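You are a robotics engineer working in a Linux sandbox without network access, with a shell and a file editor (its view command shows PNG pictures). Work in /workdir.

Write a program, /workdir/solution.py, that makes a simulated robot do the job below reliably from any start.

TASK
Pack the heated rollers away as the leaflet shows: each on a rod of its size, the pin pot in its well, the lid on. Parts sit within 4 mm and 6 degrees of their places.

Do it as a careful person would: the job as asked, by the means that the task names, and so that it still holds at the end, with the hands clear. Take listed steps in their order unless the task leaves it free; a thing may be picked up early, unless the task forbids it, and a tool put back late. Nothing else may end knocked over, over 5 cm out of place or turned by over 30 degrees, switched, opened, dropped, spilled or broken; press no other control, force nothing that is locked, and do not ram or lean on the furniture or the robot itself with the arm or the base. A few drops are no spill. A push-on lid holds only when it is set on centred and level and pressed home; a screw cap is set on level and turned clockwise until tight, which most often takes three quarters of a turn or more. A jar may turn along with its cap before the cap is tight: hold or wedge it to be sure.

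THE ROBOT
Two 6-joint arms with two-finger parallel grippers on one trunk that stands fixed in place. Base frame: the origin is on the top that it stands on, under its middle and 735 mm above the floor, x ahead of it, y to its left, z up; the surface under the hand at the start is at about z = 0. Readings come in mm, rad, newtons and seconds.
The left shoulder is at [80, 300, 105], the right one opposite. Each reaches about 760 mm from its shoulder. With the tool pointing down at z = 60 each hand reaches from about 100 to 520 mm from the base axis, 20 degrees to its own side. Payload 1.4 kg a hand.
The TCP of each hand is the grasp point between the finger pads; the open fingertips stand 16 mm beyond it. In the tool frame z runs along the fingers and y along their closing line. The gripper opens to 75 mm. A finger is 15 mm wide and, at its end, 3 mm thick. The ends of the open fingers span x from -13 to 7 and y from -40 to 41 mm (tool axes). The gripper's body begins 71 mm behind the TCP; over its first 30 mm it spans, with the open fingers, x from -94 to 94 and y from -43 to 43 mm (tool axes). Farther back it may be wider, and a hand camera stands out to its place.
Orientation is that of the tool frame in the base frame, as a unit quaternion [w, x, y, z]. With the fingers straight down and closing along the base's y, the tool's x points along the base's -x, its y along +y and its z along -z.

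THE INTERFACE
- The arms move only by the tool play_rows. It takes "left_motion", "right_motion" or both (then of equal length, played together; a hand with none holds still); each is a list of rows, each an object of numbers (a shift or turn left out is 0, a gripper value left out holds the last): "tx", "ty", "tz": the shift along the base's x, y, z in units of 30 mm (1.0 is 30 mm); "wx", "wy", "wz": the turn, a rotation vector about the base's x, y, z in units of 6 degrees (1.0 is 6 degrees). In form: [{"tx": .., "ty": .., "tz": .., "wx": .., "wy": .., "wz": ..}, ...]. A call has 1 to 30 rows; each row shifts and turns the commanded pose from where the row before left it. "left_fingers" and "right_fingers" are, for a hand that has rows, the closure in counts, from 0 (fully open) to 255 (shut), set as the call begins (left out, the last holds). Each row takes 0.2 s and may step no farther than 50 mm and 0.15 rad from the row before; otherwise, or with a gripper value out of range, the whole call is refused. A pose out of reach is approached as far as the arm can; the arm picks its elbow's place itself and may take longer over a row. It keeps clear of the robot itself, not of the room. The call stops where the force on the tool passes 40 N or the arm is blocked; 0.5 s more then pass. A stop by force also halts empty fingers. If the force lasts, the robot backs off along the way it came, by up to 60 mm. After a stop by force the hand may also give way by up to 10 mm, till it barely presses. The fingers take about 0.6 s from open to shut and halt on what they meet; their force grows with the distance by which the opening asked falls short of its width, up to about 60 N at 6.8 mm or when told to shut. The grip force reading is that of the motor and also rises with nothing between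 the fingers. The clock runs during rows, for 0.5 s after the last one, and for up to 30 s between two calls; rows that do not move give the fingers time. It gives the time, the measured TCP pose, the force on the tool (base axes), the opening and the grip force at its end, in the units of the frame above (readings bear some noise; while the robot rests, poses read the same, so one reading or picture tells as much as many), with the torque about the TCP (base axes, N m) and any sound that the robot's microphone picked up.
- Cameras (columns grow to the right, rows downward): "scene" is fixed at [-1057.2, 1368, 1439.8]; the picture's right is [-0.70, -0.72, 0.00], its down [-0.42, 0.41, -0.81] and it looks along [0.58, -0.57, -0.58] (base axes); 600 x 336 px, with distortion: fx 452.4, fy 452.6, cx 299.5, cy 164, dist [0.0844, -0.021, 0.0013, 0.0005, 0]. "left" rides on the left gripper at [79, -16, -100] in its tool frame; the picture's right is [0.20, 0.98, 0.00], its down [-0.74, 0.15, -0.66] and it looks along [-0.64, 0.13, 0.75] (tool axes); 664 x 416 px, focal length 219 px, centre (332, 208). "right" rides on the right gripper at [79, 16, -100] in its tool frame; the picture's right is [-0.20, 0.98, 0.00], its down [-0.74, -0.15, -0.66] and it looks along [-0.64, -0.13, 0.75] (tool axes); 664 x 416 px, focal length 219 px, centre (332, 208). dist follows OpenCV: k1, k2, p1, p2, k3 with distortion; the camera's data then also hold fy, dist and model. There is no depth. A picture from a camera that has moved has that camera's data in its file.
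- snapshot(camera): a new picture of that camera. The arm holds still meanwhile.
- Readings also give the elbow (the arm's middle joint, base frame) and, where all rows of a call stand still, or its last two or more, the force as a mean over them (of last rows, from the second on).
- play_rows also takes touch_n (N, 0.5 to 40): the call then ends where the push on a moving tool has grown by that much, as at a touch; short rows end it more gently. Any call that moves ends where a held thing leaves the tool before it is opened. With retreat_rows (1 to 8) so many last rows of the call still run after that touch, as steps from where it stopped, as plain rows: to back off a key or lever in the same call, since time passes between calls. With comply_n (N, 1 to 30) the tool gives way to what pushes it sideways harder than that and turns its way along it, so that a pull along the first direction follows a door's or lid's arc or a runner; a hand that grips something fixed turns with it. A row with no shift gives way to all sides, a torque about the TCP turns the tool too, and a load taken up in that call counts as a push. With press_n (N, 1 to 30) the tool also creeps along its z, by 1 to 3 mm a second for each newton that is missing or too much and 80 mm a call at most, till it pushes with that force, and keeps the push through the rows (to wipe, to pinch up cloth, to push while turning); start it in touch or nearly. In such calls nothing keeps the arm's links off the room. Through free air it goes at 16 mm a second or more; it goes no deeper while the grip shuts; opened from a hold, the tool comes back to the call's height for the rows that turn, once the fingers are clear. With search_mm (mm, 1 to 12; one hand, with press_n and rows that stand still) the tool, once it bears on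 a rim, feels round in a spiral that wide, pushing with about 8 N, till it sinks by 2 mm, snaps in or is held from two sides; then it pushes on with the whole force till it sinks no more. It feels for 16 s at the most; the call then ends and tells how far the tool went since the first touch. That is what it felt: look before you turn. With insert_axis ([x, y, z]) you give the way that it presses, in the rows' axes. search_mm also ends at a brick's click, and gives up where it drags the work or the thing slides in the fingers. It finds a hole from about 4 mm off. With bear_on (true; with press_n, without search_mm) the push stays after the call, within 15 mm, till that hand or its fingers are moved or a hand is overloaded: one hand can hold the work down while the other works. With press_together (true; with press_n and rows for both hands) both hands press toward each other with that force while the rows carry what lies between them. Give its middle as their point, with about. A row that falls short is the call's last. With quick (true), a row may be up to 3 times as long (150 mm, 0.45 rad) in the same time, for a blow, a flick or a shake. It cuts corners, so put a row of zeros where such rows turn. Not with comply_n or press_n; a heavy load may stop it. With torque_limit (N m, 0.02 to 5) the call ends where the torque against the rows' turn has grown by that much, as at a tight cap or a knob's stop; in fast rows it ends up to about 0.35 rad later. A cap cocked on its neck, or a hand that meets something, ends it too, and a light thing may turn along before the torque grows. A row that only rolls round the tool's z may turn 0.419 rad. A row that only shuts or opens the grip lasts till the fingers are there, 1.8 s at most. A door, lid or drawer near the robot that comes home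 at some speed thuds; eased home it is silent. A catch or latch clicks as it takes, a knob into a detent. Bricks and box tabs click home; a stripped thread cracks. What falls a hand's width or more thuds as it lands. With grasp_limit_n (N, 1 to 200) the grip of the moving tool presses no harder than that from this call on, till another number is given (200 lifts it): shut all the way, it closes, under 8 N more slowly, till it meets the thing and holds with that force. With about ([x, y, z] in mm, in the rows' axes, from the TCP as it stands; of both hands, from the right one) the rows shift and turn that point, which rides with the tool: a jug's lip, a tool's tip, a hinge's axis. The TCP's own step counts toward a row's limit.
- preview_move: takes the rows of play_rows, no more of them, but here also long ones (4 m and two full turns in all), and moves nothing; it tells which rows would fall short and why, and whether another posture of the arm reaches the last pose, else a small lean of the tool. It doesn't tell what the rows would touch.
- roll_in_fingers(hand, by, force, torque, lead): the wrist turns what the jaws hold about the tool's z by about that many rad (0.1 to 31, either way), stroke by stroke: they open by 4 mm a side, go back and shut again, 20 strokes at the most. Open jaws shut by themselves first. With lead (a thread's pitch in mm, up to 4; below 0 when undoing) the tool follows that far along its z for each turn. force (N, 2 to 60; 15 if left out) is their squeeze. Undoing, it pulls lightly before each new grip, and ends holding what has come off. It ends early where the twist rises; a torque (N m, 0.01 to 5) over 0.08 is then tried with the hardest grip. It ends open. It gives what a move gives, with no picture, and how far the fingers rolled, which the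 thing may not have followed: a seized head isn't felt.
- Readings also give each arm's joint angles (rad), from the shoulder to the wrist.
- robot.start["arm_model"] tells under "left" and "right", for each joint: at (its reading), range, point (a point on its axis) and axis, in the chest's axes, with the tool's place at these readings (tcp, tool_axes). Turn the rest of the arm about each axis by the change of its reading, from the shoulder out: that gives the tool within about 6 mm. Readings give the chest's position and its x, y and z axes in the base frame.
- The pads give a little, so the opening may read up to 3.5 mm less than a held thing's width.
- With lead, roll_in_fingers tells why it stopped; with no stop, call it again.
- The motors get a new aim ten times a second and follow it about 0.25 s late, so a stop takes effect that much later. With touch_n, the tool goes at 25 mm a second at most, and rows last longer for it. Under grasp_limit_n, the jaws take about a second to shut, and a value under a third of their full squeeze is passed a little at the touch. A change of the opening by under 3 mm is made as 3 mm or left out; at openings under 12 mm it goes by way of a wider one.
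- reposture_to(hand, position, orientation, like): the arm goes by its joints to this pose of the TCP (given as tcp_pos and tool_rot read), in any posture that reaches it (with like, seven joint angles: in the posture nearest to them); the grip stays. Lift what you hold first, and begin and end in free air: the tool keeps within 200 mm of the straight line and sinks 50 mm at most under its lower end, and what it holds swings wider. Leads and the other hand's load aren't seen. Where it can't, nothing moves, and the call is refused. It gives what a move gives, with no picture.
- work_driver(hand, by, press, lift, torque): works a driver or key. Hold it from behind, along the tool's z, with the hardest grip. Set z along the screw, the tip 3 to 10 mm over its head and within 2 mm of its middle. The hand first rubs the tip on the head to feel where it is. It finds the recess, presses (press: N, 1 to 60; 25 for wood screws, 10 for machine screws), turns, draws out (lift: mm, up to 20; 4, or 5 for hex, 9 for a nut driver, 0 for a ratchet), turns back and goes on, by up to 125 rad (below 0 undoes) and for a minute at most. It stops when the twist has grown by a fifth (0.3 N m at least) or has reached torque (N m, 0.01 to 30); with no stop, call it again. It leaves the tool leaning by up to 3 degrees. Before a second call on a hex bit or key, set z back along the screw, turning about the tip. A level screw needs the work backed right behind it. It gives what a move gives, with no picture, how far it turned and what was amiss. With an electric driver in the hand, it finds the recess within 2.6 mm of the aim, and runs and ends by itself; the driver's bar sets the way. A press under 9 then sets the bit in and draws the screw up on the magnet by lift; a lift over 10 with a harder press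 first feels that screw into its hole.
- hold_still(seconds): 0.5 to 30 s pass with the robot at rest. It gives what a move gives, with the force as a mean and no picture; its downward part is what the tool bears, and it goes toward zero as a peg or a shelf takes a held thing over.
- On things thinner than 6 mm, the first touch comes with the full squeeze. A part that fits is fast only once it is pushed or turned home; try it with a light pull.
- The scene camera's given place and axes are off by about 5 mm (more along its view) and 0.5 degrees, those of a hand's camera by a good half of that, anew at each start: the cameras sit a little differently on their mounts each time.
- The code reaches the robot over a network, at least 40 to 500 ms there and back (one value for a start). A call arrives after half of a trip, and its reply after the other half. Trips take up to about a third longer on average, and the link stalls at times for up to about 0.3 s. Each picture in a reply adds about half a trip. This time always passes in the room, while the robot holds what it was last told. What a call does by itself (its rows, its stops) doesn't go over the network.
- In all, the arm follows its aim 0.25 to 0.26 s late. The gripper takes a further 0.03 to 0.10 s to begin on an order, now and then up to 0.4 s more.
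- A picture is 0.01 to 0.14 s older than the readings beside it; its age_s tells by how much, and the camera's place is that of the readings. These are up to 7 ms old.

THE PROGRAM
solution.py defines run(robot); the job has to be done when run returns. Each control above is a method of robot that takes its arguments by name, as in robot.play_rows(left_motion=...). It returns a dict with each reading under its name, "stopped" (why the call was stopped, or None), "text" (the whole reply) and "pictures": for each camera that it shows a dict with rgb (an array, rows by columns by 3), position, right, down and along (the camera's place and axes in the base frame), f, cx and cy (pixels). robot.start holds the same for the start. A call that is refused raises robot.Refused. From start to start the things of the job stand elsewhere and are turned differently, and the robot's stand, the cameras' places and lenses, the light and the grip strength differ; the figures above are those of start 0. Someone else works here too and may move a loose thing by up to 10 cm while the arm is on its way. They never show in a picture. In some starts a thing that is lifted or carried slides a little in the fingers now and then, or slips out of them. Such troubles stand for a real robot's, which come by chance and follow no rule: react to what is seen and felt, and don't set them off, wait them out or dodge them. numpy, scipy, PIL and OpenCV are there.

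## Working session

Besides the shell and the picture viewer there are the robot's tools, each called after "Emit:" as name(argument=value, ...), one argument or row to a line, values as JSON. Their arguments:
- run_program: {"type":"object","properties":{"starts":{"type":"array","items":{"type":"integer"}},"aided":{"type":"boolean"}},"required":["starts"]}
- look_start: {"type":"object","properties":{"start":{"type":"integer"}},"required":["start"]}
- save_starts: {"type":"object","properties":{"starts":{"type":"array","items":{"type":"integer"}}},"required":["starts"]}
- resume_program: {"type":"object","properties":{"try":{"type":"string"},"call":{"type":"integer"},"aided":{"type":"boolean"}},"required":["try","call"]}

Start 0 reads:
clock: 0.0
left_tcp_pos: [398.9, 296.5, 132.3]
left_tool_rot: [0.003, -0.004, 1.0, -0.004]
left_force: [-0.4, 0.3, -0.5]
left_torque: [-0.04, 0.03, 0.0]
left_width: 75.0
left_grasp_force: 0.1
left_joint angles: [0.005, 0.433, 0.0, 1.265, 1.436, 1.562, 0.012]
left_elbow: [191.1, 299.0, 345.1]
right_tcp_pos: [399.7, -296.5, 130.9]
right_tool_rot: [0.003, 0.004, 1.0, 0.003]
right_force: [-0.3, 0.0, -0.3]
right_torque: [0.0, -0.01, 0.03]
right_width: 75.0
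right_grasp_force: 0.0
right_joint angles: [0.005, 0.435, 0.0, 1.269, 1.431, 1.564, 0.012]
right_elbow: [191.0, -299.0, 344.0]
chest position: [-0.0, 0.1, 104.9]
chest axes: [[1.0, 0.0, 0.0], [0.0, 1.0, 0.0], [0.0, 0.0, 1.0]]
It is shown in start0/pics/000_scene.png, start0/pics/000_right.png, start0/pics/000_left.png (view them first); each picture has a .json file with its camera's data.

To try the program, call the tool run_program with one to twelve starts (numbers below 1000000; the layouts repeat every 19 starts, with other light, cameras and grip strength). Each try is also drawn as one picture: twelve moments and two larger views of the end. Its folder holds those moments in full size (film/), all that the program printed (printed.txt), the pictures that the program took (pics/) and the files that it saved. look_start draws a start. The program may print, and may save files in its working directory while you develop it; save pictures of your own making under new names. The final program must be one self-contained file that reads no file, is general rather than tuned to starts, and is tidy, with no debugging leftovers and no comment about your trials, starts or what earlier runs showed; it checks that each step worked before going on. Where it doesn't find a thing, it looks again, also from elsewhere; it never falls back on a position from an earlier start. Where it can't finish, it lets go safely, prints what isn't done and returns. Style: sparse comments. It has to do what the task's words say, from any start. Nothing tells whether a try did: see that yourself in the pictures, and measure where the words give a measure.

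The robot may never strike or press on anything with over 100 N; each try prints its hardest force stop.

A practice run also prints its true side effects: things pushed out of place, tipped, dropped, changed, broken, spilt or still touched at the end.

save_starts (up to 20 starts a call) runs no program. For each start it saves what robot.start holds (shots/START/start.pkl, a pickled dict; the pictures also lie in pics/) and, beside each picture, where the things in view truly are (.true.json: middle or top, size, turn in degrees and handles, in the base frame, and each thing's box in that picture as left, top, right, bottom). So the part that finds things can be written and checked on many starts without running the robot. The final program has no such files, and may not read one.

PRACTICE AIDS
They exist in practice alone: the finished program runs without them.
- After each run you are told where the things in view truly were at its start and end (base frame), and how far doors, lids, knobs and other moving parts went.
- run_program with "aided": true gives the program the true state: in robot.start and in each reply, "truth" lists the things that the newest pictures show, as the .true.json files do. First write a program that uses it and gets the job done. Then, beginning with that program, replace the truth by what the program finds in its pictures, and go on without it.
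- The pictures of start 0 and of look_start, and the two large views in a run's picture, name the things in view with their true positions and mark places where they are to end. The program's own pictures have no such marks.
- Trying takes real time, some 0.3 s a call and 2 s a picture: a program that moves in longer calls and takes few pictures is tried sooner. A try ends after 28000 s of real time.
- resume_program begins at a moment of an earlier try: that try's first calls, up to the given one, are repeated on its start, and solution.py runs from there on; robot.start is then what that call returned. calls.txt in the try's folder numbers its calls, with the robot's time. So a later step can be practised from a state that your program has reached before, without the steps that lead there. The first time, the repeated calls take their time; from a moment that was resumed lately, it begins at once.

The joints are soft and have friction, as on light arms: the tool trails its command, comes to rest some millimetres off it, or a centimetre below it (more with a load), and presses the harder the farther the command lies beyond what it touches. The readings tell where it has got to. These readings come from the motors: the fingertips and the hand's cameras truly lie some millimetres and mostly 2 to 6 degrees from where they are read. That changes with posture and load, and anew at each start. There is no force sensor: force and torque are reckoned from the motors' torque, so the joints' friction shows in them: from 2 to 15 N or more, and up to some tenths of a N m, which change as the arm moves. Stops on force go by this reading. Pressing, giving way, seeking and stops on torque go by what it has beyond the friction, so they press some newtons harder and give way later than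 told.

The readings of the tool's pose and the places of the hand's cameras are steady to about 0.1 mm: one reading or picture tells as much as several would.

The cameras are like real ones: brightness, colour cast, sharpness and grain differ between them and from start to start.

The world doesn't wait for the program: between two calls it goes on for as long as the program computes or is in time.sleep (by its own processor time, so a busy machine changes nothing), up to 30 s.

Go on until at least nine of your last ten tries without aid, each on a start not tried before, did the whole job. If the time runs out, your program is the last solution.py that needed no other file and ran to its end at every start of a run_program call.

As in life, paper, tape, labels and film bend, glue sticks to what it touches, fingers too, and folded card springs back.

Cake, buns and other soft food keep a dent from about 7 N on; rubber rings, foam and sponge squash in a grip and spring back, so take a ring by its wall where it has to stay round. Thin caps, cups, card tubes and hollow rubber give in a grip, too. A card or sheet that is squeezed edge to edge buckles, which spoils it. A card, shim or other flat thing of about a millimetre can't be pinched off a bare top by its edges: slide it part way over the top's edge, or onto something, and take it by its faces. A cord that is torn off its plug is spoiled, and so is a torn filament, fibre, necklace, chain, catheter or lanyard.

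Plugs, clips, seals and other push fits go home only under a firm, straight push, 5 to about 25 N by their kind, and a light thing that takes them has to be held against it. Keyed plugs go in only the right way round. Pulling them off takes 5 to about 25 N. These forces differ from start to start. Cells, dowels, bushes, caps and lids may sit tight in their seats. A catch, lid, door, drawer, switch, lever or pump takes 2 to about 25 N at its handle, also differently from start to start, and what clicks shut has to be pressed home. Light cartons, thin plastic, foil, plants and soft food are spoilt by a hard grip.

```bash
cd /workdir; ls -laR . | head -50; for f in start0/pics/*.json; do echo $f; cat $f; echo; done; nproc; free -g; python3 -c "import cv2, scipy, numpy; print(cv2.__version__, scipy.__version__, numpy.__version__)"
```

```text
.:
total 16
drwxr-xr-x  4 agent agent 4096 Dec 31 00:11 .
drwxr-xr-x 22 root  root  4096 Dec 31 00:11 ..
drwxr-xr-x  2 agent agent 4096 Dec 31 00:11 pics
drwxr-xr-x  3 agent agent 4096 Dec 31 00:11 start0

./pics:
total 8
drwxr-xr-x 2 agent agent 4096 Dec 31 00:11 .
drwxr-xr-x 4 agent agent 4096 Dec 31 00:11 ..

./start0:
total 12
drwxr-xr-x 3 agent agent 4096 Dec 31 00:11 .
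drwxr-xr-x 4 agent agent 4096 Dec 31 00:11 ..
drwxr-xr-x 2 agent agent 4096 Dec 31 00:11 pics

./start0/pics:
total 1152
drwxr-xr-x 2 agent agent   4096 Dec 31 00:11 .
drwxr-xr-x 3 agent agent   4096 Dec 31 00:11 ..
-rw-r--r-- 1 agent agent    196 Jan  1  1970 000_left.json
-rw-r--r-- 1 agent agent 396952 Jan  1  1970 000_left.png
-rw-r--r-- 1 agent agent    196 Jan  1  1970 000_right.json
-rw-r--r-- 1 agent agent 434029 Jan  1  1970 000_right.png
-rw-r--r-- 1 agent agent    276 Jan  1  1970 000_scene.json
-rw-r--r-- 1 agent agent 327218 Jan  1  1970 000_scene.png
start0/pics/000_left.json
{"position": [321.0, 280.2, 232.5], "right": [-0.2103, 0.9776, -0.0102], "down": [0.7331, 0.1646, 0.6599], "along": [0.6468, 0.1314, -0.7513], "f": 219.2, "cx": 332.0, "cy": 208.0, "age_s": 0.133}
start0/pics/000_right.json
{"position": [319.7, -280.8, 230.6], "right": [0.2114, 0.9774, 0.0078], "down": [0.7326, -0.1638, 0.6606], "along": [0.647, -0.1339, -0.7507], "f": 219.2, "cx": 332.0, "cy": 208.0, "age_s": 0.124}
start0/pics/000_scene.json
{"position": [-1057.2, 1368.0, 1439.8], "right": [-0.6971, -0.717, 0.0], "down": [-0.4184, 0.4067, -0.8121], "along": [0.5823, -0.5661, -0.5835], "f": 452.4, "cx": 299.5, "cy": 164.0, "fy": 452.6, "dist": [0.0844, -0.021, 0.0013, 0.0005, 0], "model": "radial", "age_s": 0.118}
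2
               total        used        free      shared  buff/cache   available
Mem:               3           0           3           0           0           3
Swap:              0           0           0
4.12.0 1.16.1 2.3.5
```

View /workdir/start0/pics/000_scene.png

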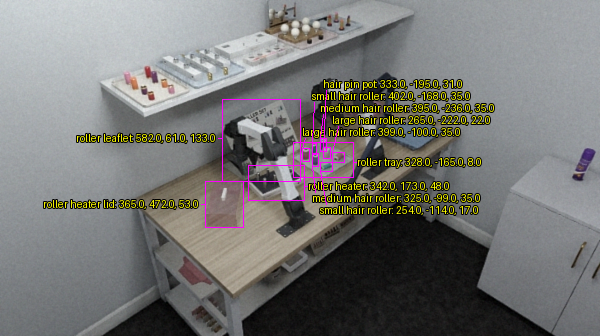

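View /workdir/start0/pics/000_right.png

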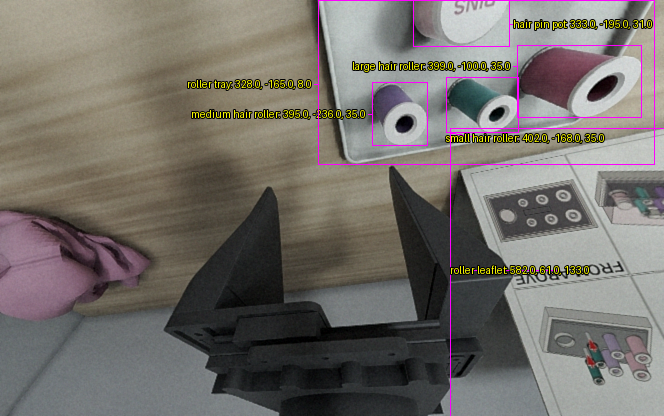

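View /workdir/start0/pics/000_left.png

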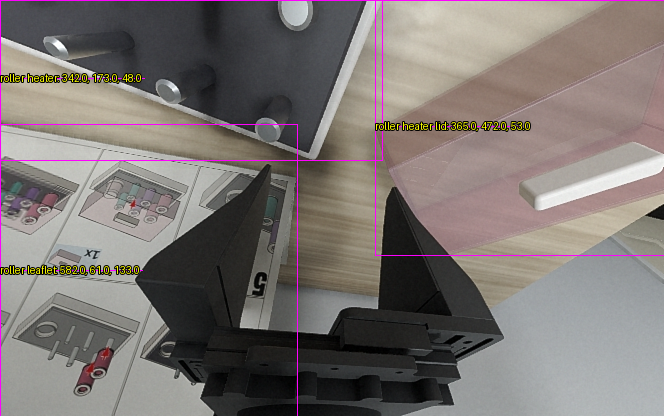

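Emit:
save_starts(
  starts=[0,1,2,3,4,5,6,7,8,9,10,11,12,13,14,15,16,17,18],
)

```text
shots/0: start.pkl, pics/000_scene.true.json, pics/000_right.true.json, pics/000_left.true.json
shots/1: start.pkl, pics/000_scene.true.json, pics/000_right.true.json, pics/000_left.true.json
shots/2: start.pkl, pics/000_scene.true.json, pics/000_right.true.json, pics/000_left.true.json
shots/3: start.pkl, pics/000_scene.true.json, pics/000_right.true.json, pics/000_left.true.json
shots/4: start.pkl, pics/000_scene.true.json, pics/000_right.true.json, pics/000_left.true.json
shots/5: start.pkl, pics/000_scene.true.json, pics/000_right.true.json, pics/000_left.true.json
shots/6: start.pkl, pics/000_scene.true.json, pics/000_right.true.json, pics/000_left.true.json
shots/7: start.pkl, pics/000_scene.true.json, pics/000_right.true.json, pics/000_left.true.json
shots/8: start.pkl, pics/000_scene.true.json, pics/000_right.true.json, pics/000_left.true.json
shots/9: start.pkl, pics/000_scene.true.json, pics/000_right.true.json, pics/000_left.true.json
shots/10: start.pkl, pics/000_scene.true.json, pics/000_right.true.json, pics/000_left.true.json
shots/11: start.pkl, pics/000_scene.true.json, pics/000_right.true.json, pics/000_left.true.json
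shots/12: start.pkl, pics/000_scene.true.json, pics/000_right.true.json, pics/000_left.true.json
shots/13: start.pkl, pics/000_scene.true.json, pics/000_right.true.json, pics/000_left.true.json
shots/14: start.pkl, pics/000_scene.true.json, pics/000_right.true.json, pics/000_left.true.json
shots/15: start.pkl, pics/000_scene.true.json, pics/000_right.true.json, pics/000_left.true.json
shots/16: start.pkl, pics/000_scene.true.json, pics/000_right.true.json, pics/000_left.true.json
shots/17: start.pkl, pics/000_scene.true.json, pics/000_right.true.json, pics/000_left.true.json
shots/18: start.pkl, pics/000_scene.true.json, pics/000_right.true.json, pics/000_left.true.json
```

Emit:
look_start(
  start=1,
)

```text
clock: 0.0
left_tcp_pos: [399.1, 296.3, 120.5]
left_tool_rot: [0.003, -0.004, 1.0, -0.004]
left_force: [0.0, 0.0, 0.7]
left_torque: [-0.01, -0.02, 0.02]
left_width: 74.9
left_grasp_force: 0.0
left_joint angles: [0.005, 0.429, 0.0, 1.318, 1.388, 1.564, 0.012]
left_elbow: [190.0, 299.1, 345.1]
right_tcp_pos: [399.8, -296.9, 130.7]
right_tool_rot: [0.004, 0.003, 1.0, 0.004]
right_force: [-0.2, 0.7, -0.4]
right_torque: [0.01, 0.01, -0.02]
right_width: 74.9
right_grasp_force: 0.0
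right_joint angles: [0.003, 0.435, 0.0, 1.269, 1.429, 1.562, 0.01]
right_elbow: [191.2, -300.0, 343.9]
chest position: [0.1, 0.1, 105.0]
chest axes: [[1.0, 0.0, 0.0], [0.0, 1.0, 0.0], [0.0, 0.0, 1.0]]
pictures: runs/002_start1/pics/000_scene.png, runs/002_start1/pics/000_right.png, runs/002_start1/pics/000_left.png
```

```bash
cd /workdir; ls -R shots/0 runs; cat shots/0/pics/000_scene.true.json; echo; cat shots/0/pics/000_left.true.json; echo; python3 -c "
import pickle
d=pickle.load(open('shots/0/start.pkl','rb'))
for k,v in d.items():
    if k=='pictures':
        for c,p in v.items(): print(c,{a:(b if a!='rgb' else b.shape) for a,b in p.items()})
    else: print(k,repr(v))
"
```

```text
runs:
002_start1

runs/002_start1:
pics

runs/002_start1/pics:
000_left.json
000_left.png
000_right.json
000_right.png
000_scene.json
000_scene.png

shots/0:
pics
start.pkl

shots/0/pics:
000_left.json
000_left.png
000_left.true.json
000_right.json
000_right.png
000_right.true.json
000_scene.json
000_scene.png
000_scene.true.json
{"time_s": 0.0, "things": [{"name": "roller heater", "centre": [342.0, 173.0, 48.0], "size": [250.0, 148.0, 96.0], "yaw": -99.0, "tilt": 0, "foot_top_z": [0.0, 96.0], "box": [248, 165, 304, 200]}, {"name": "large hair roller", "centre": [399.0, -100.0, 35.0], "size": [38.0, 38.0, 62.0], "yaw": -91.0, "tilt": 0, "foot_top_z": [4.0, 66.0], "box": [302, 148, 309, 161]}, {"name": "large hair roller", "centre": [265.0, -222.0, 22.0], "size": [38.0, 38.0, 62.0], "yaw": -169.0, "tilt": 90, "foot_top_z": [-1.0, 46.0], "box": [332, 152, 344, 162]}, {"name": "medium hair roller", "centre": [395.0, -236.0, 35.0], "size": [32.0, 32.0, 62.0], "yaw": -91.0, "tilt": 0, "foot_top_z": [4.0, 66.0], "box": [320, 138, 326, 151]}, {"name": "medium hair roller", "centre": [325.0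, -99.0, 35.0], "size": [32.0, 32.0, 62.0], "yaw": -91.0, "tilt": 0, "foot_top_z": [4.0, 66.0], "box": [312, 153, 318, 166]}, {"name": "small hair roller", "centre": [402.0, -168.0, 35.0], "size": [26.0, 26.0, 62.0], "yaw": -91.0, "tilt": 0, "foot_top_z": [4.0, 66.0], "box": [312, 143, 316, 154]}, {"name": "small hair roller", "centre": [254.0, -114.0, 17.0], "size": [26.0, 26.0, 62.0], "yaw": -11.0, "tilt": 90, "foot_top_z": [1.0, 33.0], "box": [320, 162, 332, 171]}, {"name": "hair pin pot", "centre": [333.0, -195.0, 31.0], "size": [41.0, 41.0, 54.0], "yaw": -91.0, "tilt": 0, "foot_top_z": [4.0, 58.0], "box": [323, 147, 330, 158]}, {"name": "roller heater lid", "centre": [365.0, 472.0, 53.0], "size": [238.0, 136.0, 106.0], "yaw": -45.0, "tilt": 0, "foot_top_z": [0.0, 106.0], "box": [205, 181, 243, 227]}, {"name": "roller tray", "centre": [328.0, -165.0, 8.0], "size": [240.0, 250.0, 16.0], "yaw": -91.0, "tilt": 0, "foot_top_z": [0.0, 16.0], "box": [293, 142, 353, 177]}, {"name": "roller leaflet", "centre": [582.0, 61.0, 133.0], "size": [420.0, 193.0, 265.0], "yaw": -88.0, "tilt": 0, "foot_top_z": [0.0, 265.0], "box": [222, 99, 300, 181]}]}
{"time_s": 0.0, "things": [{"name": "roller heater", "centre": [342.0, 173.0, 48.0], "size": [250.0, 148.0, 96.0], "yaw": -99.0, "tilt": 0, "foot_top_z": [0.0, 96.0], "box": [0, 0, 382, 160]}, {"name": "large hair roller", "centre": [399.0, -100.0, 35.0], "size": [38.0, 38.0, 62.0], "yaw": -91.0, "tilt": 0, "foot_top_z": [4.0, 66.0]}, {"name": "large hair roller", "centre": [265.0, -222.0, 22.0], "size": [38.0, 38.0, 62.0], "yaw": -169.0, "tilt": 90, "foot_top_z": [-1.0, 46.0]}, {"name": "medium hair roller", "centre": [395.0, -236.0, 35.0], "size": [32.0, 32.0, 62.0], "yaw": -91.0, "tilt": 0, "foot_top_z": [4.0, 66.0]}, {"name": "medium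 hair roller", "centre": [325.0, -99.0, 35.0], "size": [32.0, 32.0, 62.0], "yaw": -91.0, "tilt": 0, "foot_top_z": [4.0, 66.0]}, {"name": "small hair roller", "centre": [402.0, -168.0, 35.0], "size": [26.0, 26.0, 62.0], "yaw": -91.0, "tilt": 0, "foot_top_z": [4.0, 66.0]}, {"name": "small hair roller", "centre": [254.0, -114.0, 17.0], "size": [26.0, 26.0, 62.0], "yaw": -11.0, "tilt": 90, "foot_top_z": [1.0, 33.0]}, {"name": "hair pin pot", "centre": [333.0, -195.0, 31.0], "size": [41.0, 41.0, 54.0], "yaw": -91.0, "tilt": 0, "foot_top_z": [4.0, 58.0]}, {"name": "roller heater lid", "centre": [365.0, 472.0, 53.0], "size": [238.0, 136.0, 106.0], "yaw": -45.0, "tilt": 0, "foot_top_z": [0.0, 106.0], "box": [375, 0, 664, 255]}, {"name": "roller tray", "centre": [328.0, -165.0, 8.0], "size": [240.0, 250.0, 16.0], "yaw": -91.0, "tilt": 0, "foot_top_z": [0.0, 16.0]}, {"name": "roller leaflet", "centre": [582.0, 61.0, 133.0], "size": [420.0, 193.0, 265.0], "yaw": -88.0, "tilt": 0, "foot_top_z": [0.0, 265.0], "box": [0, 124, 297, 416]}]}
stopped None
text 'clock: 0.0\nleft_tcp_pos: [398.9, 296.5, 132.3]\nleft_tool_rot: [0.003, -0.004, 1.0, -0.004]\nleft_force: [-0.4, 0.3, -0.5]\nleft_torque: [-0.04, 0.03, 0.0]\nleft_width: 75.0\nleft_grasp_force: 0.1\nleft_joint angles: [0.005, 0.433, 0.0, 1.265, 1.436, 1.562, 0.012]\nleft_elbow: [191.1, 299.0, 345.1]\nright_tcp_pos: [399.7, -296.5, 130.9]\nright_tool_rot: [0.003, 0.004, 1.0, 0.003]\nright_force: [-0.3, 0.0, -0.3]\nright_torque: [0.0, -0.01, 0.03]\nright_width: 75.0\nright_grasp_force: 0.0\nright_joint angles: [0.005, 0.435, 0.0, 1.269, 1.431, 1.564, 0.012]\nright_elbow: [191.0, -299.0, 344.0]\nchest position: [-0.0, 0.1, 104.9]\nchest axes: [[1.0, 0.0, 0.0], [0.0, 1.0, 0.0], [0.0, 0.0, 1.0]]'
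clock 0.0
left_tcp_pos [398.9, 296.5, 132.3]
left_tool_rot [0.003, -0.004, 1.0, -0.004]
left_force [-0.4, 0.3, -0.5]
left_torque [-0.04, 0.03, 0.0]
left_width 75.0
left_grasp_force 0.1
left_joint angles [0.005, 0.433, 0.0, 1.265, 1.436, 1.562, 0.012]
left_elbow [191.1, 299.0, 345.1]
right_tcp_pos [399.7, -296.5, 130.9]
right_tool_rot [0.003, 0.004, 1.0, 0.003]
right_force [-0.3, 0.0, -0.3]
right_torque [0.0, -0.01, 0.03]
right_width 75.0
right_grasp_force 0.0
right_joint angles [0.005, 0.435, 0.0, 1.269, 1.431, 1.564, 0.012]
right_elbow [191.0, -299.0, 344.0]
chest position [-0.0, 0.1, 104.9]
chest axes [[1.0, 0.0, 0.0], [0.0, 1.0, 0.0], [0.0, 0.0, 1.0]]
scene {'position': array([-1057.2,  1368. ,  1439.8]), 'right': array([-0.6971, -0.717 ,  0.    ]), 'down': array([-0.4184,  0.4067, -0.8121]), 'along': array([ 0.5823, -0.5661, -0.5835]), 'f': 452.4, 'cx': 299.5, 'cy': 164.0, 'fy': 452.6, 'dist': array([ 0.0844, -0.021 ,  0.0013,  0.0005,  0.    ]), 'model': 'radial', 'age_s': 0.118, 'rgb': (336, 600, 3)}
right {'position': array([ 319.7, -280.8,  230.6]), 'right': array([0.2114, 0.9774, 0.0078]), 'down': array([ 0.7326, -0.1638,  0.6606]), 'along': array([ 0.647 , -0.1339, -0.7507]), 'f': 219.2, 'cx': 332.0, 'cy': 208.0, 'age_s': 0.124, 'rgb': (416, 664, 3)}
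left {'position': array([321. , 280.2, 232.5]), 'right': array([-0.2103,  0.9776, -0.0102]), 'down': array([0.7331, 0.1646, 0.6599]), 'along': array([ 0.6468,  0.1314, -0.7513]), 'f': 219.2, 'cx': 332.0, 'cy': 208.0, 'age_s': 0.133, 'rgb': (416, 664, 3)}
arm_model {'left': {'at': [0.00454, 0.43284, 0.0, 1.26554, 1.43676, 1.56259, 0.01274], 'range': [[-2.58309, 3.01942], [-1.53589, 2.05949], [0.0, 0.0], [0.03491, 3.05433], [-1.53589, 1.53589], [0.03491, 3.10669], [-2.05949, 2.05949]], 'point': [[60.0, 300.0, -40.9], [80.0, 299.9, 0.0], [80.0, 299.9, 0.0], [190.7, 299.4, 239.7], [441.4, 298.3, 268.0], [481.4, 298.1, 194.3], [442.1, 298.0, 158.7]], 'axis': [[0.0, 0.0, -1.0], [0.0045, 1.0, 0.0], [0.0, 0.0, 0.0], [0.0045, 1.0, 0.0], [0.0045, 1.0, 0.0], [1.0, -0.0045, 0.0064], [-0.0064, 0.0083, 0.9999]], 'slides': [False, False, False, False, False, False, False], 'tcp': [398.9, 296.5, 27.4], 'tool_axes': [[-0.9999, -0.0083, -0.0063], [-0.0082, 0.9999, -0.0084], [0.0064, -0.0083, -0.9999]]}, 'right': {'at': [0.00436, 0.43459, 0.0, 1.26973, 1.4303, 1.56347, 0.01257], 'range': [[-2.58309, 3.01942], [-1.53589, 2.05949], [0.0, 0.0], [0.03491, 3.05433], [-1.53589, 1.53589], [0.03491, 3.10669], [-2.05949, 2.05949]], 'point': [[60.0, -300.0, -40.9], [80.0, -299.9, 0.0], [80.0, -299.9, 0.0], [191.2, -299.4, 239.5], [442.0, -298.3, 266.3], [482.0, -298.1, 192.6], [442.7, -298.0, 157.1]], 'axis': [[0.0, 0.0, 1.0], [-0.0044, 1.0, 0.0], [0.0, 0.0, 0.0], [-0.0044, 1.0, 0.0], [-0.0044, 1.0, 0.0], [-1.0, -0.0044, -0.0069], [0.0069, 0.0074, -0.9999]], 'slides': [False, False, False, False, False, False, False], 'tcp': [399.6, -296.7, 25.8], 'tool_axes': [[-0.9999, 0.0082, -0.0069], [0.0082, 0.9999, 0.0075], [0.0069, 0.0074, -0.9999]]}}
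```

View /workdir/runs/002_start1/pics/000_scene.png

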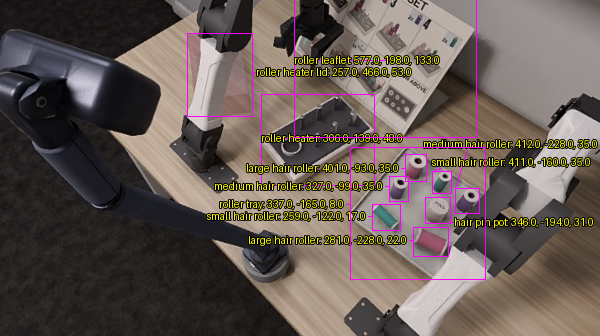

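```bash
cd /workdir; mkdir -p v; cat > tools.py <<'E'
import json,pickle,numpy as np,cv2
def truth(s):
    d={}
    return json.load(open(f'shots/{s}/pics/000_scene.true.json'))['things']
def start(s): return pickle.load(open(f'shots/{s}/start.pkl','rb'))
def sheet(ims,cols,name,scale=1):
    h=max(i.shape[0] for i in ims); w=max(i.shape[1] for i in ims)
    rows=(len(ims)+cols-1)//cols
    out=np.zeros((rows*h,cols*w,3),np.uint8)
    for k,i in enumerate(ims):
        out[k//cols*h:k//cols*h+i.shape[0],k%cols*w:k%cols*w+i.shape[1]]=i
    if scale!=1: out=cv2.resize(out,None,fx=scale,fy=scale,interpolation=cv2.INTER_AREA if scale<1 else cv2.INTER_CUBIC)
    cv2.imwrite(name,out[...,::-1])
E
python3 -c "
from tools import *
for s in range(19):
    st=start(s); p=st['pictures']['scene']
    print('---',s,p['position'],p['rgb'].shape,p['f'],st['left_tcp_pos'],st['right_tcp_pos'],st['pictures']['left']['f'],st['pictures']['left']['rgb'].shape, st['chest position'])
    print('   '+' | '.join('%s %s y%d%s'%(''.join(w[0] for w in t['name'].split()),[int(v) for v in t['centre']],t['yaw'],' T%d'%t['tilt'] if t['tilt'] else '') for t in truth(s)))
    print('   ',[ [int(v) for v in t['size']] for t in truth(s) if t['name'] in ('roller heater','hair pin pot','roller heater lid','roller tray','large hair roller')])
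ims=[start(s)['pictures']['scene']['rgb'] for s in range(19)]
sheet(ims[:9],3,'v/a.png');sheet(ims[9:],3,'v/b.png')
"
```

```text
--- 0 [-1057.2  1368.   1439.8] (336, 600, 3) 452.4 [398.9, 296.5, 132.3] [399.7, -296.5, 130.9] 219.2 (416, 664, 3) [-0.0, 0.1, 104.9]
   rh [342, 173, 48] y-99 | lhr [399, -100, 35] y-91 | lhr [265, -222, 22] y-169 T90 | mhr [395, -236, 35] y-91 | mhr [325, -99, 35] y-91 | shr [402, -168, 35] y-91 | shr [254, -114, 17] y-11 T90 | hpp [333, -195, 31] y-91 | rhl [365, 472, 53] y-45 | rt [328, -165, 8] y-91 | rl [582, 61, 133] y-88
    [[250, 148, 96], [38, 38, 62], [38, 38, 62], [41, 41, 54], [238, 136, 106], [240, 250, 16]]
--- 1 [-158.7 -261.4  919. ] (336, 600, 3) 425.7 [399.1, 296.3, 120.5] [399.8, -296.9, 130.7] 219.2 (416, 664, 3) [0.1, 0.1, 105.0]
   rh [306, 139, 48] y171 | lhr [401, -93, 35] y-85 | lhr [281, -228, 22] y-163 T90 | mhr [412, -228, 35] y-85 | mhr [327, -99, 35] y-85 | shr [411, -160, 35] y-85 | shr [259, -122, 17] y-5 T90 | hpp [346, -194, 31] y-85 | rhl [257, 466, 53] y57 | rt [337, -165, 8] y-85 | rl [577, 198, 133] y-93
    [[250, 148, 96], [38, 38, 62], [38, 38, 62], [41, 41, 54], [238, 136, 106], [240, 250, 16]]
--- 2 [ -91.3 -381.6  845.1] (336, 600, 3) 450.1 [399.8, 296.3, 120.2] [399.2, -296.9, 130.5] 219.2 (416, 664, 3) [0.0, -0.0, 104.9]Traceback (most recent call last):
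  File "<string>", line 6, in <module>
    print('   '+' | '.join('%s %s y%d%s'%(''.join(w[0] for w in t['name'].split()),[int(v) for v in t['centre']],t['yaw'],' T%d'%t['tilt'] if t['tilt'] else '') for t in truth(s)))
                ~~~~~~~~~~^^^^^^^^^^^^^^^^^^^^^^^^^^^^^^^^^^^^^^^^^^^^^^^^^^^^^^^^^^^^^^^^^^^^^^^^^^^^^^^^^^^^^^^^^^^^^^^^^^^^^^^^^^^^^^^^^^^^^^^^^^^^^^^^^^^^^^^^^^^^^^^^^^^^^^^^^
  File "<string>", line 6, in <genexpr>
    print('   '+' | '.join('%s %s y%d%s'%(''.join(w[0] for w in t['name'].split()),[int(v) for v in t['centre']],t['yaw'],' T%d'%t['tilt'] if t['tilt'] else '') for t in truth(s)))
                                                                                                                 ~^^^^^^^
KeyError: 'yaw'
```

View /workdir/v/a.png

```text
The path /workdir/v/a.png does not exist. Please provide a valid path.
```

View /workdir/v/b.png

```text
The path /workdir/v/b.png does not exist. Please provide a valid path.
```

```bash
cd /workdir; cat shots/2/pics/000_scene.true.json; echo; python3 -c "
from tools import *
for s in range(19):
    st=start(s); p=st['pictures']['scene']
    print('---',s,p['position'],p['rgb'].shape,p['f'],st['left_tcp_pos'],st['right_tcp_pos'],st['pictures']['left']['f'],st['pictures']['left']['rgb'].shape)
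    print('   '+' | '.join('%s %s y%s%s'%(''.join(w[0] for w in t['name'].split()),[int(v) for v in t['centre']],t.get('yaw'),' T%d'%t['tilt'] if t.get('tilt') else '') for t in truth(s)))
    print('   ',set(tuple(int(v) for v in t['size']) for t in truth(s) if 'size' in t))
ims=[start(s)['pictures']['scene']['rgb'] for s in range(19)]
sheet(ims[:9],3,'v/a.png');sheet(ims[9:],3,'v/b.png')
"
```

```text
{"time_s": 0.0, "things": [{"name": "roller heater", "centre": [350.0, 156.0, 48.0], "size": [250.0, 148.0, 96.0], "yaw": 173.0, "tilt": 0, "foot_top_z": [0.0, 96.0], "box": [259, 110, 380, 201]}, {"name": "large hair roller", "centre": [408.0, -44.0, 35.0], "size": [38.0, 38.0, 62.0], "yaw": -90.0, "tilt": 0, "foot_top_z": [4.0, 66.0], "box": [385, 180, 408, 210]}, {"name": "large hair roller", "centre": [276.0, -168.0, 22.0], "size": [38.0, 38.0, 62.0], "yaw": -168.0, "tilt": 90, "foot_top_z": [-1.0, 46.0], "box": [371, 257, 410, 293]}, {"name": "medium hair roller", "centre": [406.0, -180.0, 35.0], "size": [32.0, 32.0, 62.0], "yaw": -90.0, "tilt": 0, "foot_top_z": [4.0, 66.0]}, {"name": "medium hair roller", "centre": [334.0, -44.0, 35.0], "size": [32.0, 32.0, 62.0], "yaw": -90.0, "tilt": 0, "foot_top_z": [4.0, 66.0], "box": [361, 198, 380, 226]}, {"name": "small hair roller", "centre": [412.0, -112.0, 35.0], "size": [26.0, 26.0, 62.0], "yaw": -90.0, "tilt": 0, "foot_top_z": [4.0, 66.0], "box": [411, 203, 430, 230]}, {"name": "small hair roller", "centre": [264.0, -60.0, 17.0], "size": [26.0, 26.0, 62.0], "yaw": -10.0, "tilt": 90, "foot_top_z": [1.0, 33.0], "box": [337, 223, 362, 255]}, {"name": "hair pin pot", "centre": [344.0, -140.0, 31.0], "size": [41.0, 41.0, 54.0], "yaw": -90.0, "tilt": 0, "foot_top_z": [4.0, 58.0], "box": [394, 229, 419, 259]}, {"name": "roller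 heater lid", "centre": [333.0, 452.0, 53.0], "size": [238.0, 136.0, 106.0], "yaw": 27.0, "tilt": 0, "foot_top_z": [0.0, 106.0], "box": [206, 39, 290, 131]}, {"name": "roller leaflet", "centre": [608.0, 263.0, 133.0], "size": [420.0, 193.0, 265.0], "yaw": -93.0, "tilt": 0, "foot_top_z": [0.0, 265.0], "box": [303, -11, 472, 157]}, {"name": "roller tray", "centre": [338.0, -110.0, 8.0], "size": [240.0, 250.0, 16.0], "yaw": -90.0, "tilt": 0, "foot_top_z": [0.0, 16.0], "box": [312, 176, 478, 322]}, {"name": "pink pyjama shorts", "centre": [522.0, -709.0, 34.0], "corners": [[429.0, -635.0, 34.0], [484.0, -858.0, 2.0], [603.0, -833.0, 3.0], [577.0, -604.0, 1.0]], "top_z": 115.0, "own_corners": [[476.0, -699.0, 1.0], [485.0, -828.0, 1.0], [589.0, -827.0, 6.0], [615.0, -679.0, 2.0]], "lies_open": 0.18, "neck": [542.0, -785.0, 1.0]}]}
--- 0 [-1057.2  1368.   1439.8] (336, 600, 3) 452.4 [398.9, 296.5, 132.3] [399.7, -296.5, 130.9] 219.2 (416, 664, 3)
   rh [342, 173, 48] y-99.0 | lhr [399, -100, 35] y-91.0 | lhr [265, -222, 22] y-169.0 T90 | mhr [395, -236, 35] y-91.0 | mhr [325, -99, 35] y-91.0 | shr [402, -168, 35] y-91.0 | shr [254, -114, 17] y-11.0 T90 | hpp [333, -195, 31] y-91.0 | rhl [365, 472, 53] y-45.0 | rt [328, -165, 8] y-91.0 | rl [582, 61, 133] y-88.0
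    {(420, 193, 265), (240, 250, 16), (38, 38, 62), (238, 136, 106), (250, 148, 96), (41, 41, 54), (26, 26, 62), (32, 32, 62)}
--- 1 [-158.7 -261.4  919. ] (336, 600, 3) 425.7 [399.1, 296.3, 120.5] [399.8, -296.9, 130.7] 219.2 (416, 664, 3)
   rh [306, 139, 48] y171.0 | lhr [401, -93, 35] y-85.0 | lhr [281, -228, 22] y-163.0 T90 | mhr [412, -228, 35] y-85.0 | mhr [327, -99, 35] y-85.0 | shr [411, -160, 35] y-85.0 | shr [259, -122, 17] y-5.0 T90 | hpp [346, -194, 31] y-85.0 | rhl [257, 466, 53] y57.0 | rt [337, -165, 8] y-85.0 | rl [577, 198, 133] y-93.0
    {(420, 193, 265), (240, 250, 16), (38, 38, 62), (238, 136, 106), (250, 148, 96), (41, 41, 54), (26, 26, 62), (32, 32, 62)}
--- 2 [ -91.3 -381.6  845.1] (336, 600, 3) 450.1 [399.8, 296.3, 120.2] [399.2, -296.9, 130.5] 219.2 (416, 664, 3)
   rh [350, 156, 48] y173.0 | lhr [408, -44, 35] y-90.0 | lhr [276, -168, 22] y-168.0 T90 | mhr [406, -180, 35] y-90.0 | mhr [334, -44, 35] y-90.0 | shr [412, -112, 35] y-90.0 | shr [264, -60, 17] y-10.0 T90 | hpp [344, -140, 31] y-90.0 | rhl [333, 452, 53] y27.0 | rl [608, 263, 133] y-93.0 | rt [338, -110, 8] y-90.0 | pps [522, -709, 34] yNone
    {(420, 193, 265), (240, 250, 16), (38, 38, 62), (238, 136, 106), (250, 148, 96), (41, 41, 54), (26, 26, 62), (32, 32, 62)}
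--- 3 [-704.6 1536.3 1578.5] (336, 600, 3) 452.4 [399.4, 296.4, 130.6] [399.4, -296.8, 130.9] 219.2 (416, 664, 3)
   rh [276, 131, 48] y58.0 | lhr [358, -94, 35] y-90.0 | lhr [226, -218, 22] y-168.0 T90 | mhr [356, -230, 35] y-90.0 | mhr [284, -94, 35] y-90.0 | shr [362, -162, 35] y-90.0 | shr [214, -110, 17] y-10.0 T90 | hpp [294, -190, 31] y-90.0 | rhl [276, 436, 53] y63.0 | rl [560, 214, 133] y-85.0 | rt [288, -160, 8] y-90.0
    {(420, 193, 265), (240, 250, 16), (38, 38, 62), (238, 136, 106), (250, 148, 96), (41, 41, 54), (26, 26, 62), (32, 32, 62)}
--- 4 [  75.5  145.8 1095.4] (336, 600, 3) 452.4 [399.6, 296.3, 130.3] [399.4, -297.1, 130.7] 219.2 (416, 664, 3)
   rh [296, 73, 48] y176.0 | lhr [408, -94, 35] y-90.0 | lhr [276, -218, 22] y-168.0 T90 | mhr [406, -230, 35] y-90.0 | mhr [334, -94, 35] y-90.0 | shr [412, -162, 35] y-90.0 | shr [264, -110, 17] y-10.0 T90 | hpp [344, -190, 31] y-90.0 | rhl [251, 468, 53] y-154.0 | rt [338, -160, 8] y-90.0 | rl [622, 88, 133] y-89.0
    {(420, 193, 265), (240, 250, 16), (38, 38, 62), (238, 136, 106), (250, 148, 96), (41, 41, 54), (26, 26, 62), (32, 32, 62)}
--- 5 [-675.  1081.2 1166.2] (336, 600, 3) 452.4 [399.8, 296.9, 112.5] [399.5, -296.9, 130.8] 219.2 (416, 664, 3)
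   rh [362, 173, 48] y58.0 | lhr [410, -98, 35] y-90.0 | lhr [277, -221, 22] y-168.0 T90 | mhr [407, -234, 35] y-90.0 | mhr [336, -97, 35] y-90.0 | shr [413, -166, 35] y-90.0 | shr [266, -113, 17] y-10.0 T90 | hpp [345, -193, 31] y-90.0 | rhl [218, 462, 53] y-5.0 | rt [339, -163, 8] y-90.0 | rl [622, 152, 133] y-89.0
    {(420, 193, 265), (240, 250, 16), (38, 38, 62), (238, 136, 106), (250, 148, 96), (41, 41, 54), (26, 26, 62), (32, 32, 62)}
--- 6 [-385.9 1224.7 1217.3] (336, 600, 3) 452.4 [400.0, 296.5, 131.2] [400.1, -297.7, 130.5] 219.2 (416, 664, 3)
   rh [351, 80, 48] y140.0 | lhr [410, -194, 35] y-91.0 | lhr [275, -315, 22] y-169.0 T90 | mhr [405, -330, 35] y-91.0 | mhr [336, -192, 35] y-91.0 | shr [413, -262, 35] y-91.0 | shr [266, -207, 17] y-11.0 T90 | hpp [344, -289, 31] y-91.0 | rhl [290, 380, 53] y139.0 | rt [339, -258, 8] y-91.0 | rl [617, 118, 133] y-89.0
    {(420, 193, 265), (240, 250, 16), (38, 38, 62), (238, 136, 106), (250, 148, 96), (41, 41, 54), (26, 26, 62), (32, 32, 62)}
--- 7 [  -1.3 -792.5 1080.7] (336, 600, 3) 452.4 [399.1, 296.7, 130.1] [399.4, -296.6, 130.6] 219.2 (416, 664, 3)
   rh [351, 30, 48] y-95.0 | lhr [408, -194, 35] y-90.0 | lhr [276, -318, 22] y-168.0 T90 | mhr [406, -330, 35] y-90.0 | mhr [334, -194, 35] y-90.0 | shr [412, -262, 35] y-90.0 | shr [264, -210, 17] y-10.0 T90 | hpp [344, -290, 31] y-90.0 | rhl [237, 330, 53] y-103.0 | rt [338, -260, 8] y-90.0 | rl [622, 64, 133] y-88.0
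    {(420, 193, 265), (240, 250, 16), (38, 38, 62), (238, 136, 106), (250, 148, 96), (41, 41, 54), (26, 26, 62), (32, 32, 62)}
--- 8 [-180.3  544.9  831.6] (336, 600, 3) 342.8 [399.6, 296.8, 131.7] [399.5, -296.6, 130.3] 219.2 (416, 664, 3)
   rh [322, 8, 48] y-177.0 | lhr [408, -194, 35] y-90.0 | lhr [276, -318, 22] y-168.0 T90 | mhr [406, -330, 35] y-90.0 | mhr [334, -194, 35] y-90.0 | shr [412, -262, 35] y-90.0 | shr [264, -210, 17] y-10.0 T90 | hpp [344, -290, 31] y-90.0 | rhl [295, 359, 53] y-64.0 | rt [338, -260, 8] y-90.0 | rl [627, -4, 133] y-89.0
    {(420, 193, 265), (240, 250, 16), (38, 38, 62), (238, 136, 106), (250, 148, 96), (41, 41, 54), (26, 26, 62), (32, 32, 62)}
--- 9 [-84.  553.8 895. ] (336, 600, 3) 338.9 [399.4, 296.3, 113.8] [399.4, -297.5, 130.5] 219.2 (416, 664, 3)
   rh [252, 5, 48] y-4.0 | lhr [399, -176, 35] y-84.0 | lhr [281, -314, 22] y-162.0 T90 | mhr [412, -312, 35] y-84.0 | mhr [325, -185, 35] y-84.0 | shr [410, -244, 35] y-84.0 | shr [257, -208, 17] y-4.0 T90 | hpp [346, -279, 31] y-84.0 | rhl [361, 382, 53] y74.0 | rt [337, -250, 8] y-84.0 | rl [607, -95, 133] y-94.0
    {(420, 193, 265), (240, 250, 16), (38, 38, 62), (238, 136, 106), (250, 148, 96), (41, 41, 54), (26, 26, 62), (32, 32, 62)}
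--- 10 [-363.1  875.2 1045.2] (336, 600, 3) 452.4 [399.5, 296.7, 130.3] [399.4, -297.3, 130.7] 219.2 (416, 664, 3)
   rh [284, 171, 48] y-175.0 | lhr [351, -93, 35] y-88.0 | lhr [222, -221, 22] y-166.0 T90 | mhr [352, -229, 35] y-88.0 | mhr [277, -95, 35] y-88.0 | shr [357, -161, 35] y-88.0 | shr [207, -113, 17] y-8.0 T90 | hpp [289, -191, 31] y-88.0 | rhl [256, 418, 53] y49.0 | rl [545, 169, 133] y-95.0 | rt [283, -161, 8] y-88.0
    {(420, 193, 265), (240, 250, 16), (38, 38, 62), (238, 136, 106), (250, 148, 96), (41, 41, 54), (26, 26, 62), (32, 32, 62)}
--- 11 [ -3.7 579.5 848. ] (336, 600, 3) 331.9 [399.2, 296.0, 117.8] [399.5, -296.7, 130.6] 219.2 (416, 664, 3)
   rh [243, 25, 48] y29.0 | lhr [408, -194, 35] y-90.0 | lhr [276, -318, 22] y-168.0 T90 | mhr [406, -330, 35] y-90.0 | mhr [334, -194, 35] y-90.0 | shr [412, -262, 35] y-90.0 | shr [264, -210, 17] y-10.0 T90 | hpp [344, -290, 31] y-90.0 | rhl [313, 348, 53] y178.0 | rt [338, -260, 8] y-90.0 | rl [605, -8, 133] y-85.0
    {(420, 193, 265), (240, 250, 16), (38, 38, 62), (238, 136, 106), (250, 148, 96), (41, 41, 54), (26, 26, 62), (32, 32, 62)}
--- 12 [ -49.2  166.6 1406.5] (336, 600, 3) 452.4 [399.3, 296.7, 120.8] [399.9, -297.2, 130.5] 219.2 (416, 664, 3)
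   rh [357, 75, 48] y156.0 | lhr [408, -144, 35] y-90.0 | lhr [276, -268, 22] y-168.0 T90 | mhr [406, -280, 35] y-90.0 | mhr [334, -144, 35] y-90.0 | shr [412, -212, 35] y-90.0 | shr [264, -160, 17] y-10.0 T90 | hpp [344, -240, 31] y-90.0 | rhl [364, 414, 53] y151.0 | rt [338, -210, 8] y-90.0 | rl [620, 69, 133] y-92.0
    {(420, 193, 265), (240, 250, 16), (38, 38, 62), (238, 136, 106), (250, 148, 96), (41, 41, 54), (26, 26, 62), (32, 32, 62)}
--- 13 [-21.9 575.4 836.2] (336, 600, 3) 324.1 [399.6, 296.4, 119.4] [399.6, -297.9, 130.7] 219.2 (416, 664, 3)
   rh [365, -18, 48] y18.0 | lhr [407, -250, 35] y-91.0 | lhr [274, -372, 22] y-169.0 T90 | mhr [404, -386, 35] y-91.0 | mhr [333, -249, 35] y-91.0 | shr [411, -318, 35] y-91.0 | shr [263, -264, 17] y-11.0 T90 | hpp [342, -345, 31] y-91.0 | rhl [271, 287, 53] y-124.0 | rt [337, -315, 8] y-91.0 | rl [623, -30, 133] y-90.0
    {(420, 193, 265), (240, 250, 16), (38, 38, 62), (238, 136, 106), (250, 148, 96), (41, 41, 54), (26, 26, 62), (32, 32, 62)}
--- 14 [-358.6  703.7 1110.9] (336, 600, 3) 452.4 [400.0, 296.2, 130.2] [399.9, -297.0, 130.6] 219.2 (416, 664, 3)
   rh [296, 66, 48] y-18.0 | lhr [402, -188, 35] y-86.0 | lhr [278, -320, 22] y-164.0 T90 | mhr [409, -324, 35] y-86.0 | mhr [328, -193, 35] y-86.0 | shr [410, -256, 35] y-86.0 | shr [259, -213, 17] y-6.0 T90 | hpp [344, -288, 31] y-86.0 | rhl [251, 367, 53] y-112.0 | rt [336, -259, 8] y-86.0 | rl [603, 3, 133] y-86.0
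    {(420, 193, 265), (240, 250, 16), (38, 38, 62), (238, 136, 106), (250, 148, 96), (41, 41, 54), (26, 26, 62), (32, 32, 62)}
--- 15 [-115.6  320.6 1379.9] (336, 600, 3) 452.4 [400.0, 297.0, 120.1] [399.5, -296.7, 130.6] 219.2 (416, 664, 3)
   rh [319, 130, 48] y-107.0 | lhr [408, -94, 35] y-90.0 | lhr [276, -218, 22] y-168.0 T90 | mhr [406, -230, 35] y-90.0 | mhr [334, -94, 35] y-90.0 | shr [412, -162, 35] y-90.0 | shr [264, -110, 17] y-10.0 T90 | hpp [344, -190, 31] y-90.0 | rhl [331, 444, 53] y-46.0 | rt [338, -160, 8] y-90.0 | rl [611, 218, 133] y-93.0
    {(420, 193, 265), (240, 250, 16), (38, 38, 62), (238, 136, 106), (250, 148, 96), (41, 41, 54), (26, 26, 62), (32, 32, 62)}
--- 16 [-259.3 -398.   771.7] (336, 600, 3) 452.4 [399.6, 296.4, 131.7] [399.7, -296.8, 130.6] 219.2 (416, 664, 3)
   rh [359, 236, 48] y151.0 | lhr [398, 0, 35] y-91.0 | lhr [264, -122, 22] y-169.0 T90 | mhr [394, -136, 35] y-91.0 | mhr [324, 1, 35] y-91.0 | shr [401, -68, 35] y-91.0 | shr [254, -14, 17] y-11.0 T90 | hpp [333, -95, 31] y-91.0 | rhl [216, 554, 53] y139.0 | rl [628, 184, 133] y-91.0 | rt [327, -65, 8] y-91.0 | pps [522, -659, 34] yNone | fs [136, -648, 8] y-91.0 | fs [144, -645, 24] y-89.0
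    {(420, 193, 265), (240, 250, 16), (38, 38, 62), (238, 136, 106), (250, 148, 96), (41, 41, 54), (317, 278, 16), (26, 26, 62), (32, 32, 62)}
--- 17 [-95.7 492.7 923.3] (336, 600, 3) 319.1 [399.5, 296.3, 130.3] [399.6, -296.5, 130.8] 219.2 (416, 664, 3)
   rh [249, 24, 48] y-65.0 | lhr [408, -194, 35] y-90.0 | lhr [276, -318, 22] y-168.0 T90 | mhr [406, -330, 35] y-90.0 | mhr [334, -194, 35] y-90.0 | shr [412, -262, 35] y-90.0 | shr [264, -210, 17] y-10.0 T90 | hpp [344, -290, 31] y-90.0 | rhl [258, 359, 53] y118.0 | rt [338, -260, 8] y-90.0 | rl [615, 46, 133] y-92.0
    {(420, 193, 265), (240, 250, 16), (38, 38, 62), (238, 136, 106), (250, 148, 96), (41, 41, 54), (26, 26, 62), (32, 32, 62)}
--- 18 [  56.5   77.4 1082.6] (336, 600, 3) 426.8 [399.8, 296.3, 132.3] [399.8, -297.0, 130.5] 219.2 (416, 664, 3)
   rh [364, 101, 48] y104.0 | lhr [406, -142, 35] y-90.0 | lhr [273, -265, 22] y-168.0 T90 | mhr [403, -278, 35] y-90.0 | mhr [332, -141, 35] y-90.0 | shr [409, -210, 35] y-90.0 | shr [262, -157, 17] y-10.0 T90 | hpp [341, -237, 31] y-90.0 | rhl [325, 404, 53] y121.0 | rt [335, -207, 8] y-90.0 | rl [595, 40, 133] y-93.0
    {(420, 193, 265), (240, 250, 16), (38, 38, 62), (238, 136, 106), (250, 148, 96), (41, 41, 54), (26, 26, 62), (32, 32, 62)}
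```

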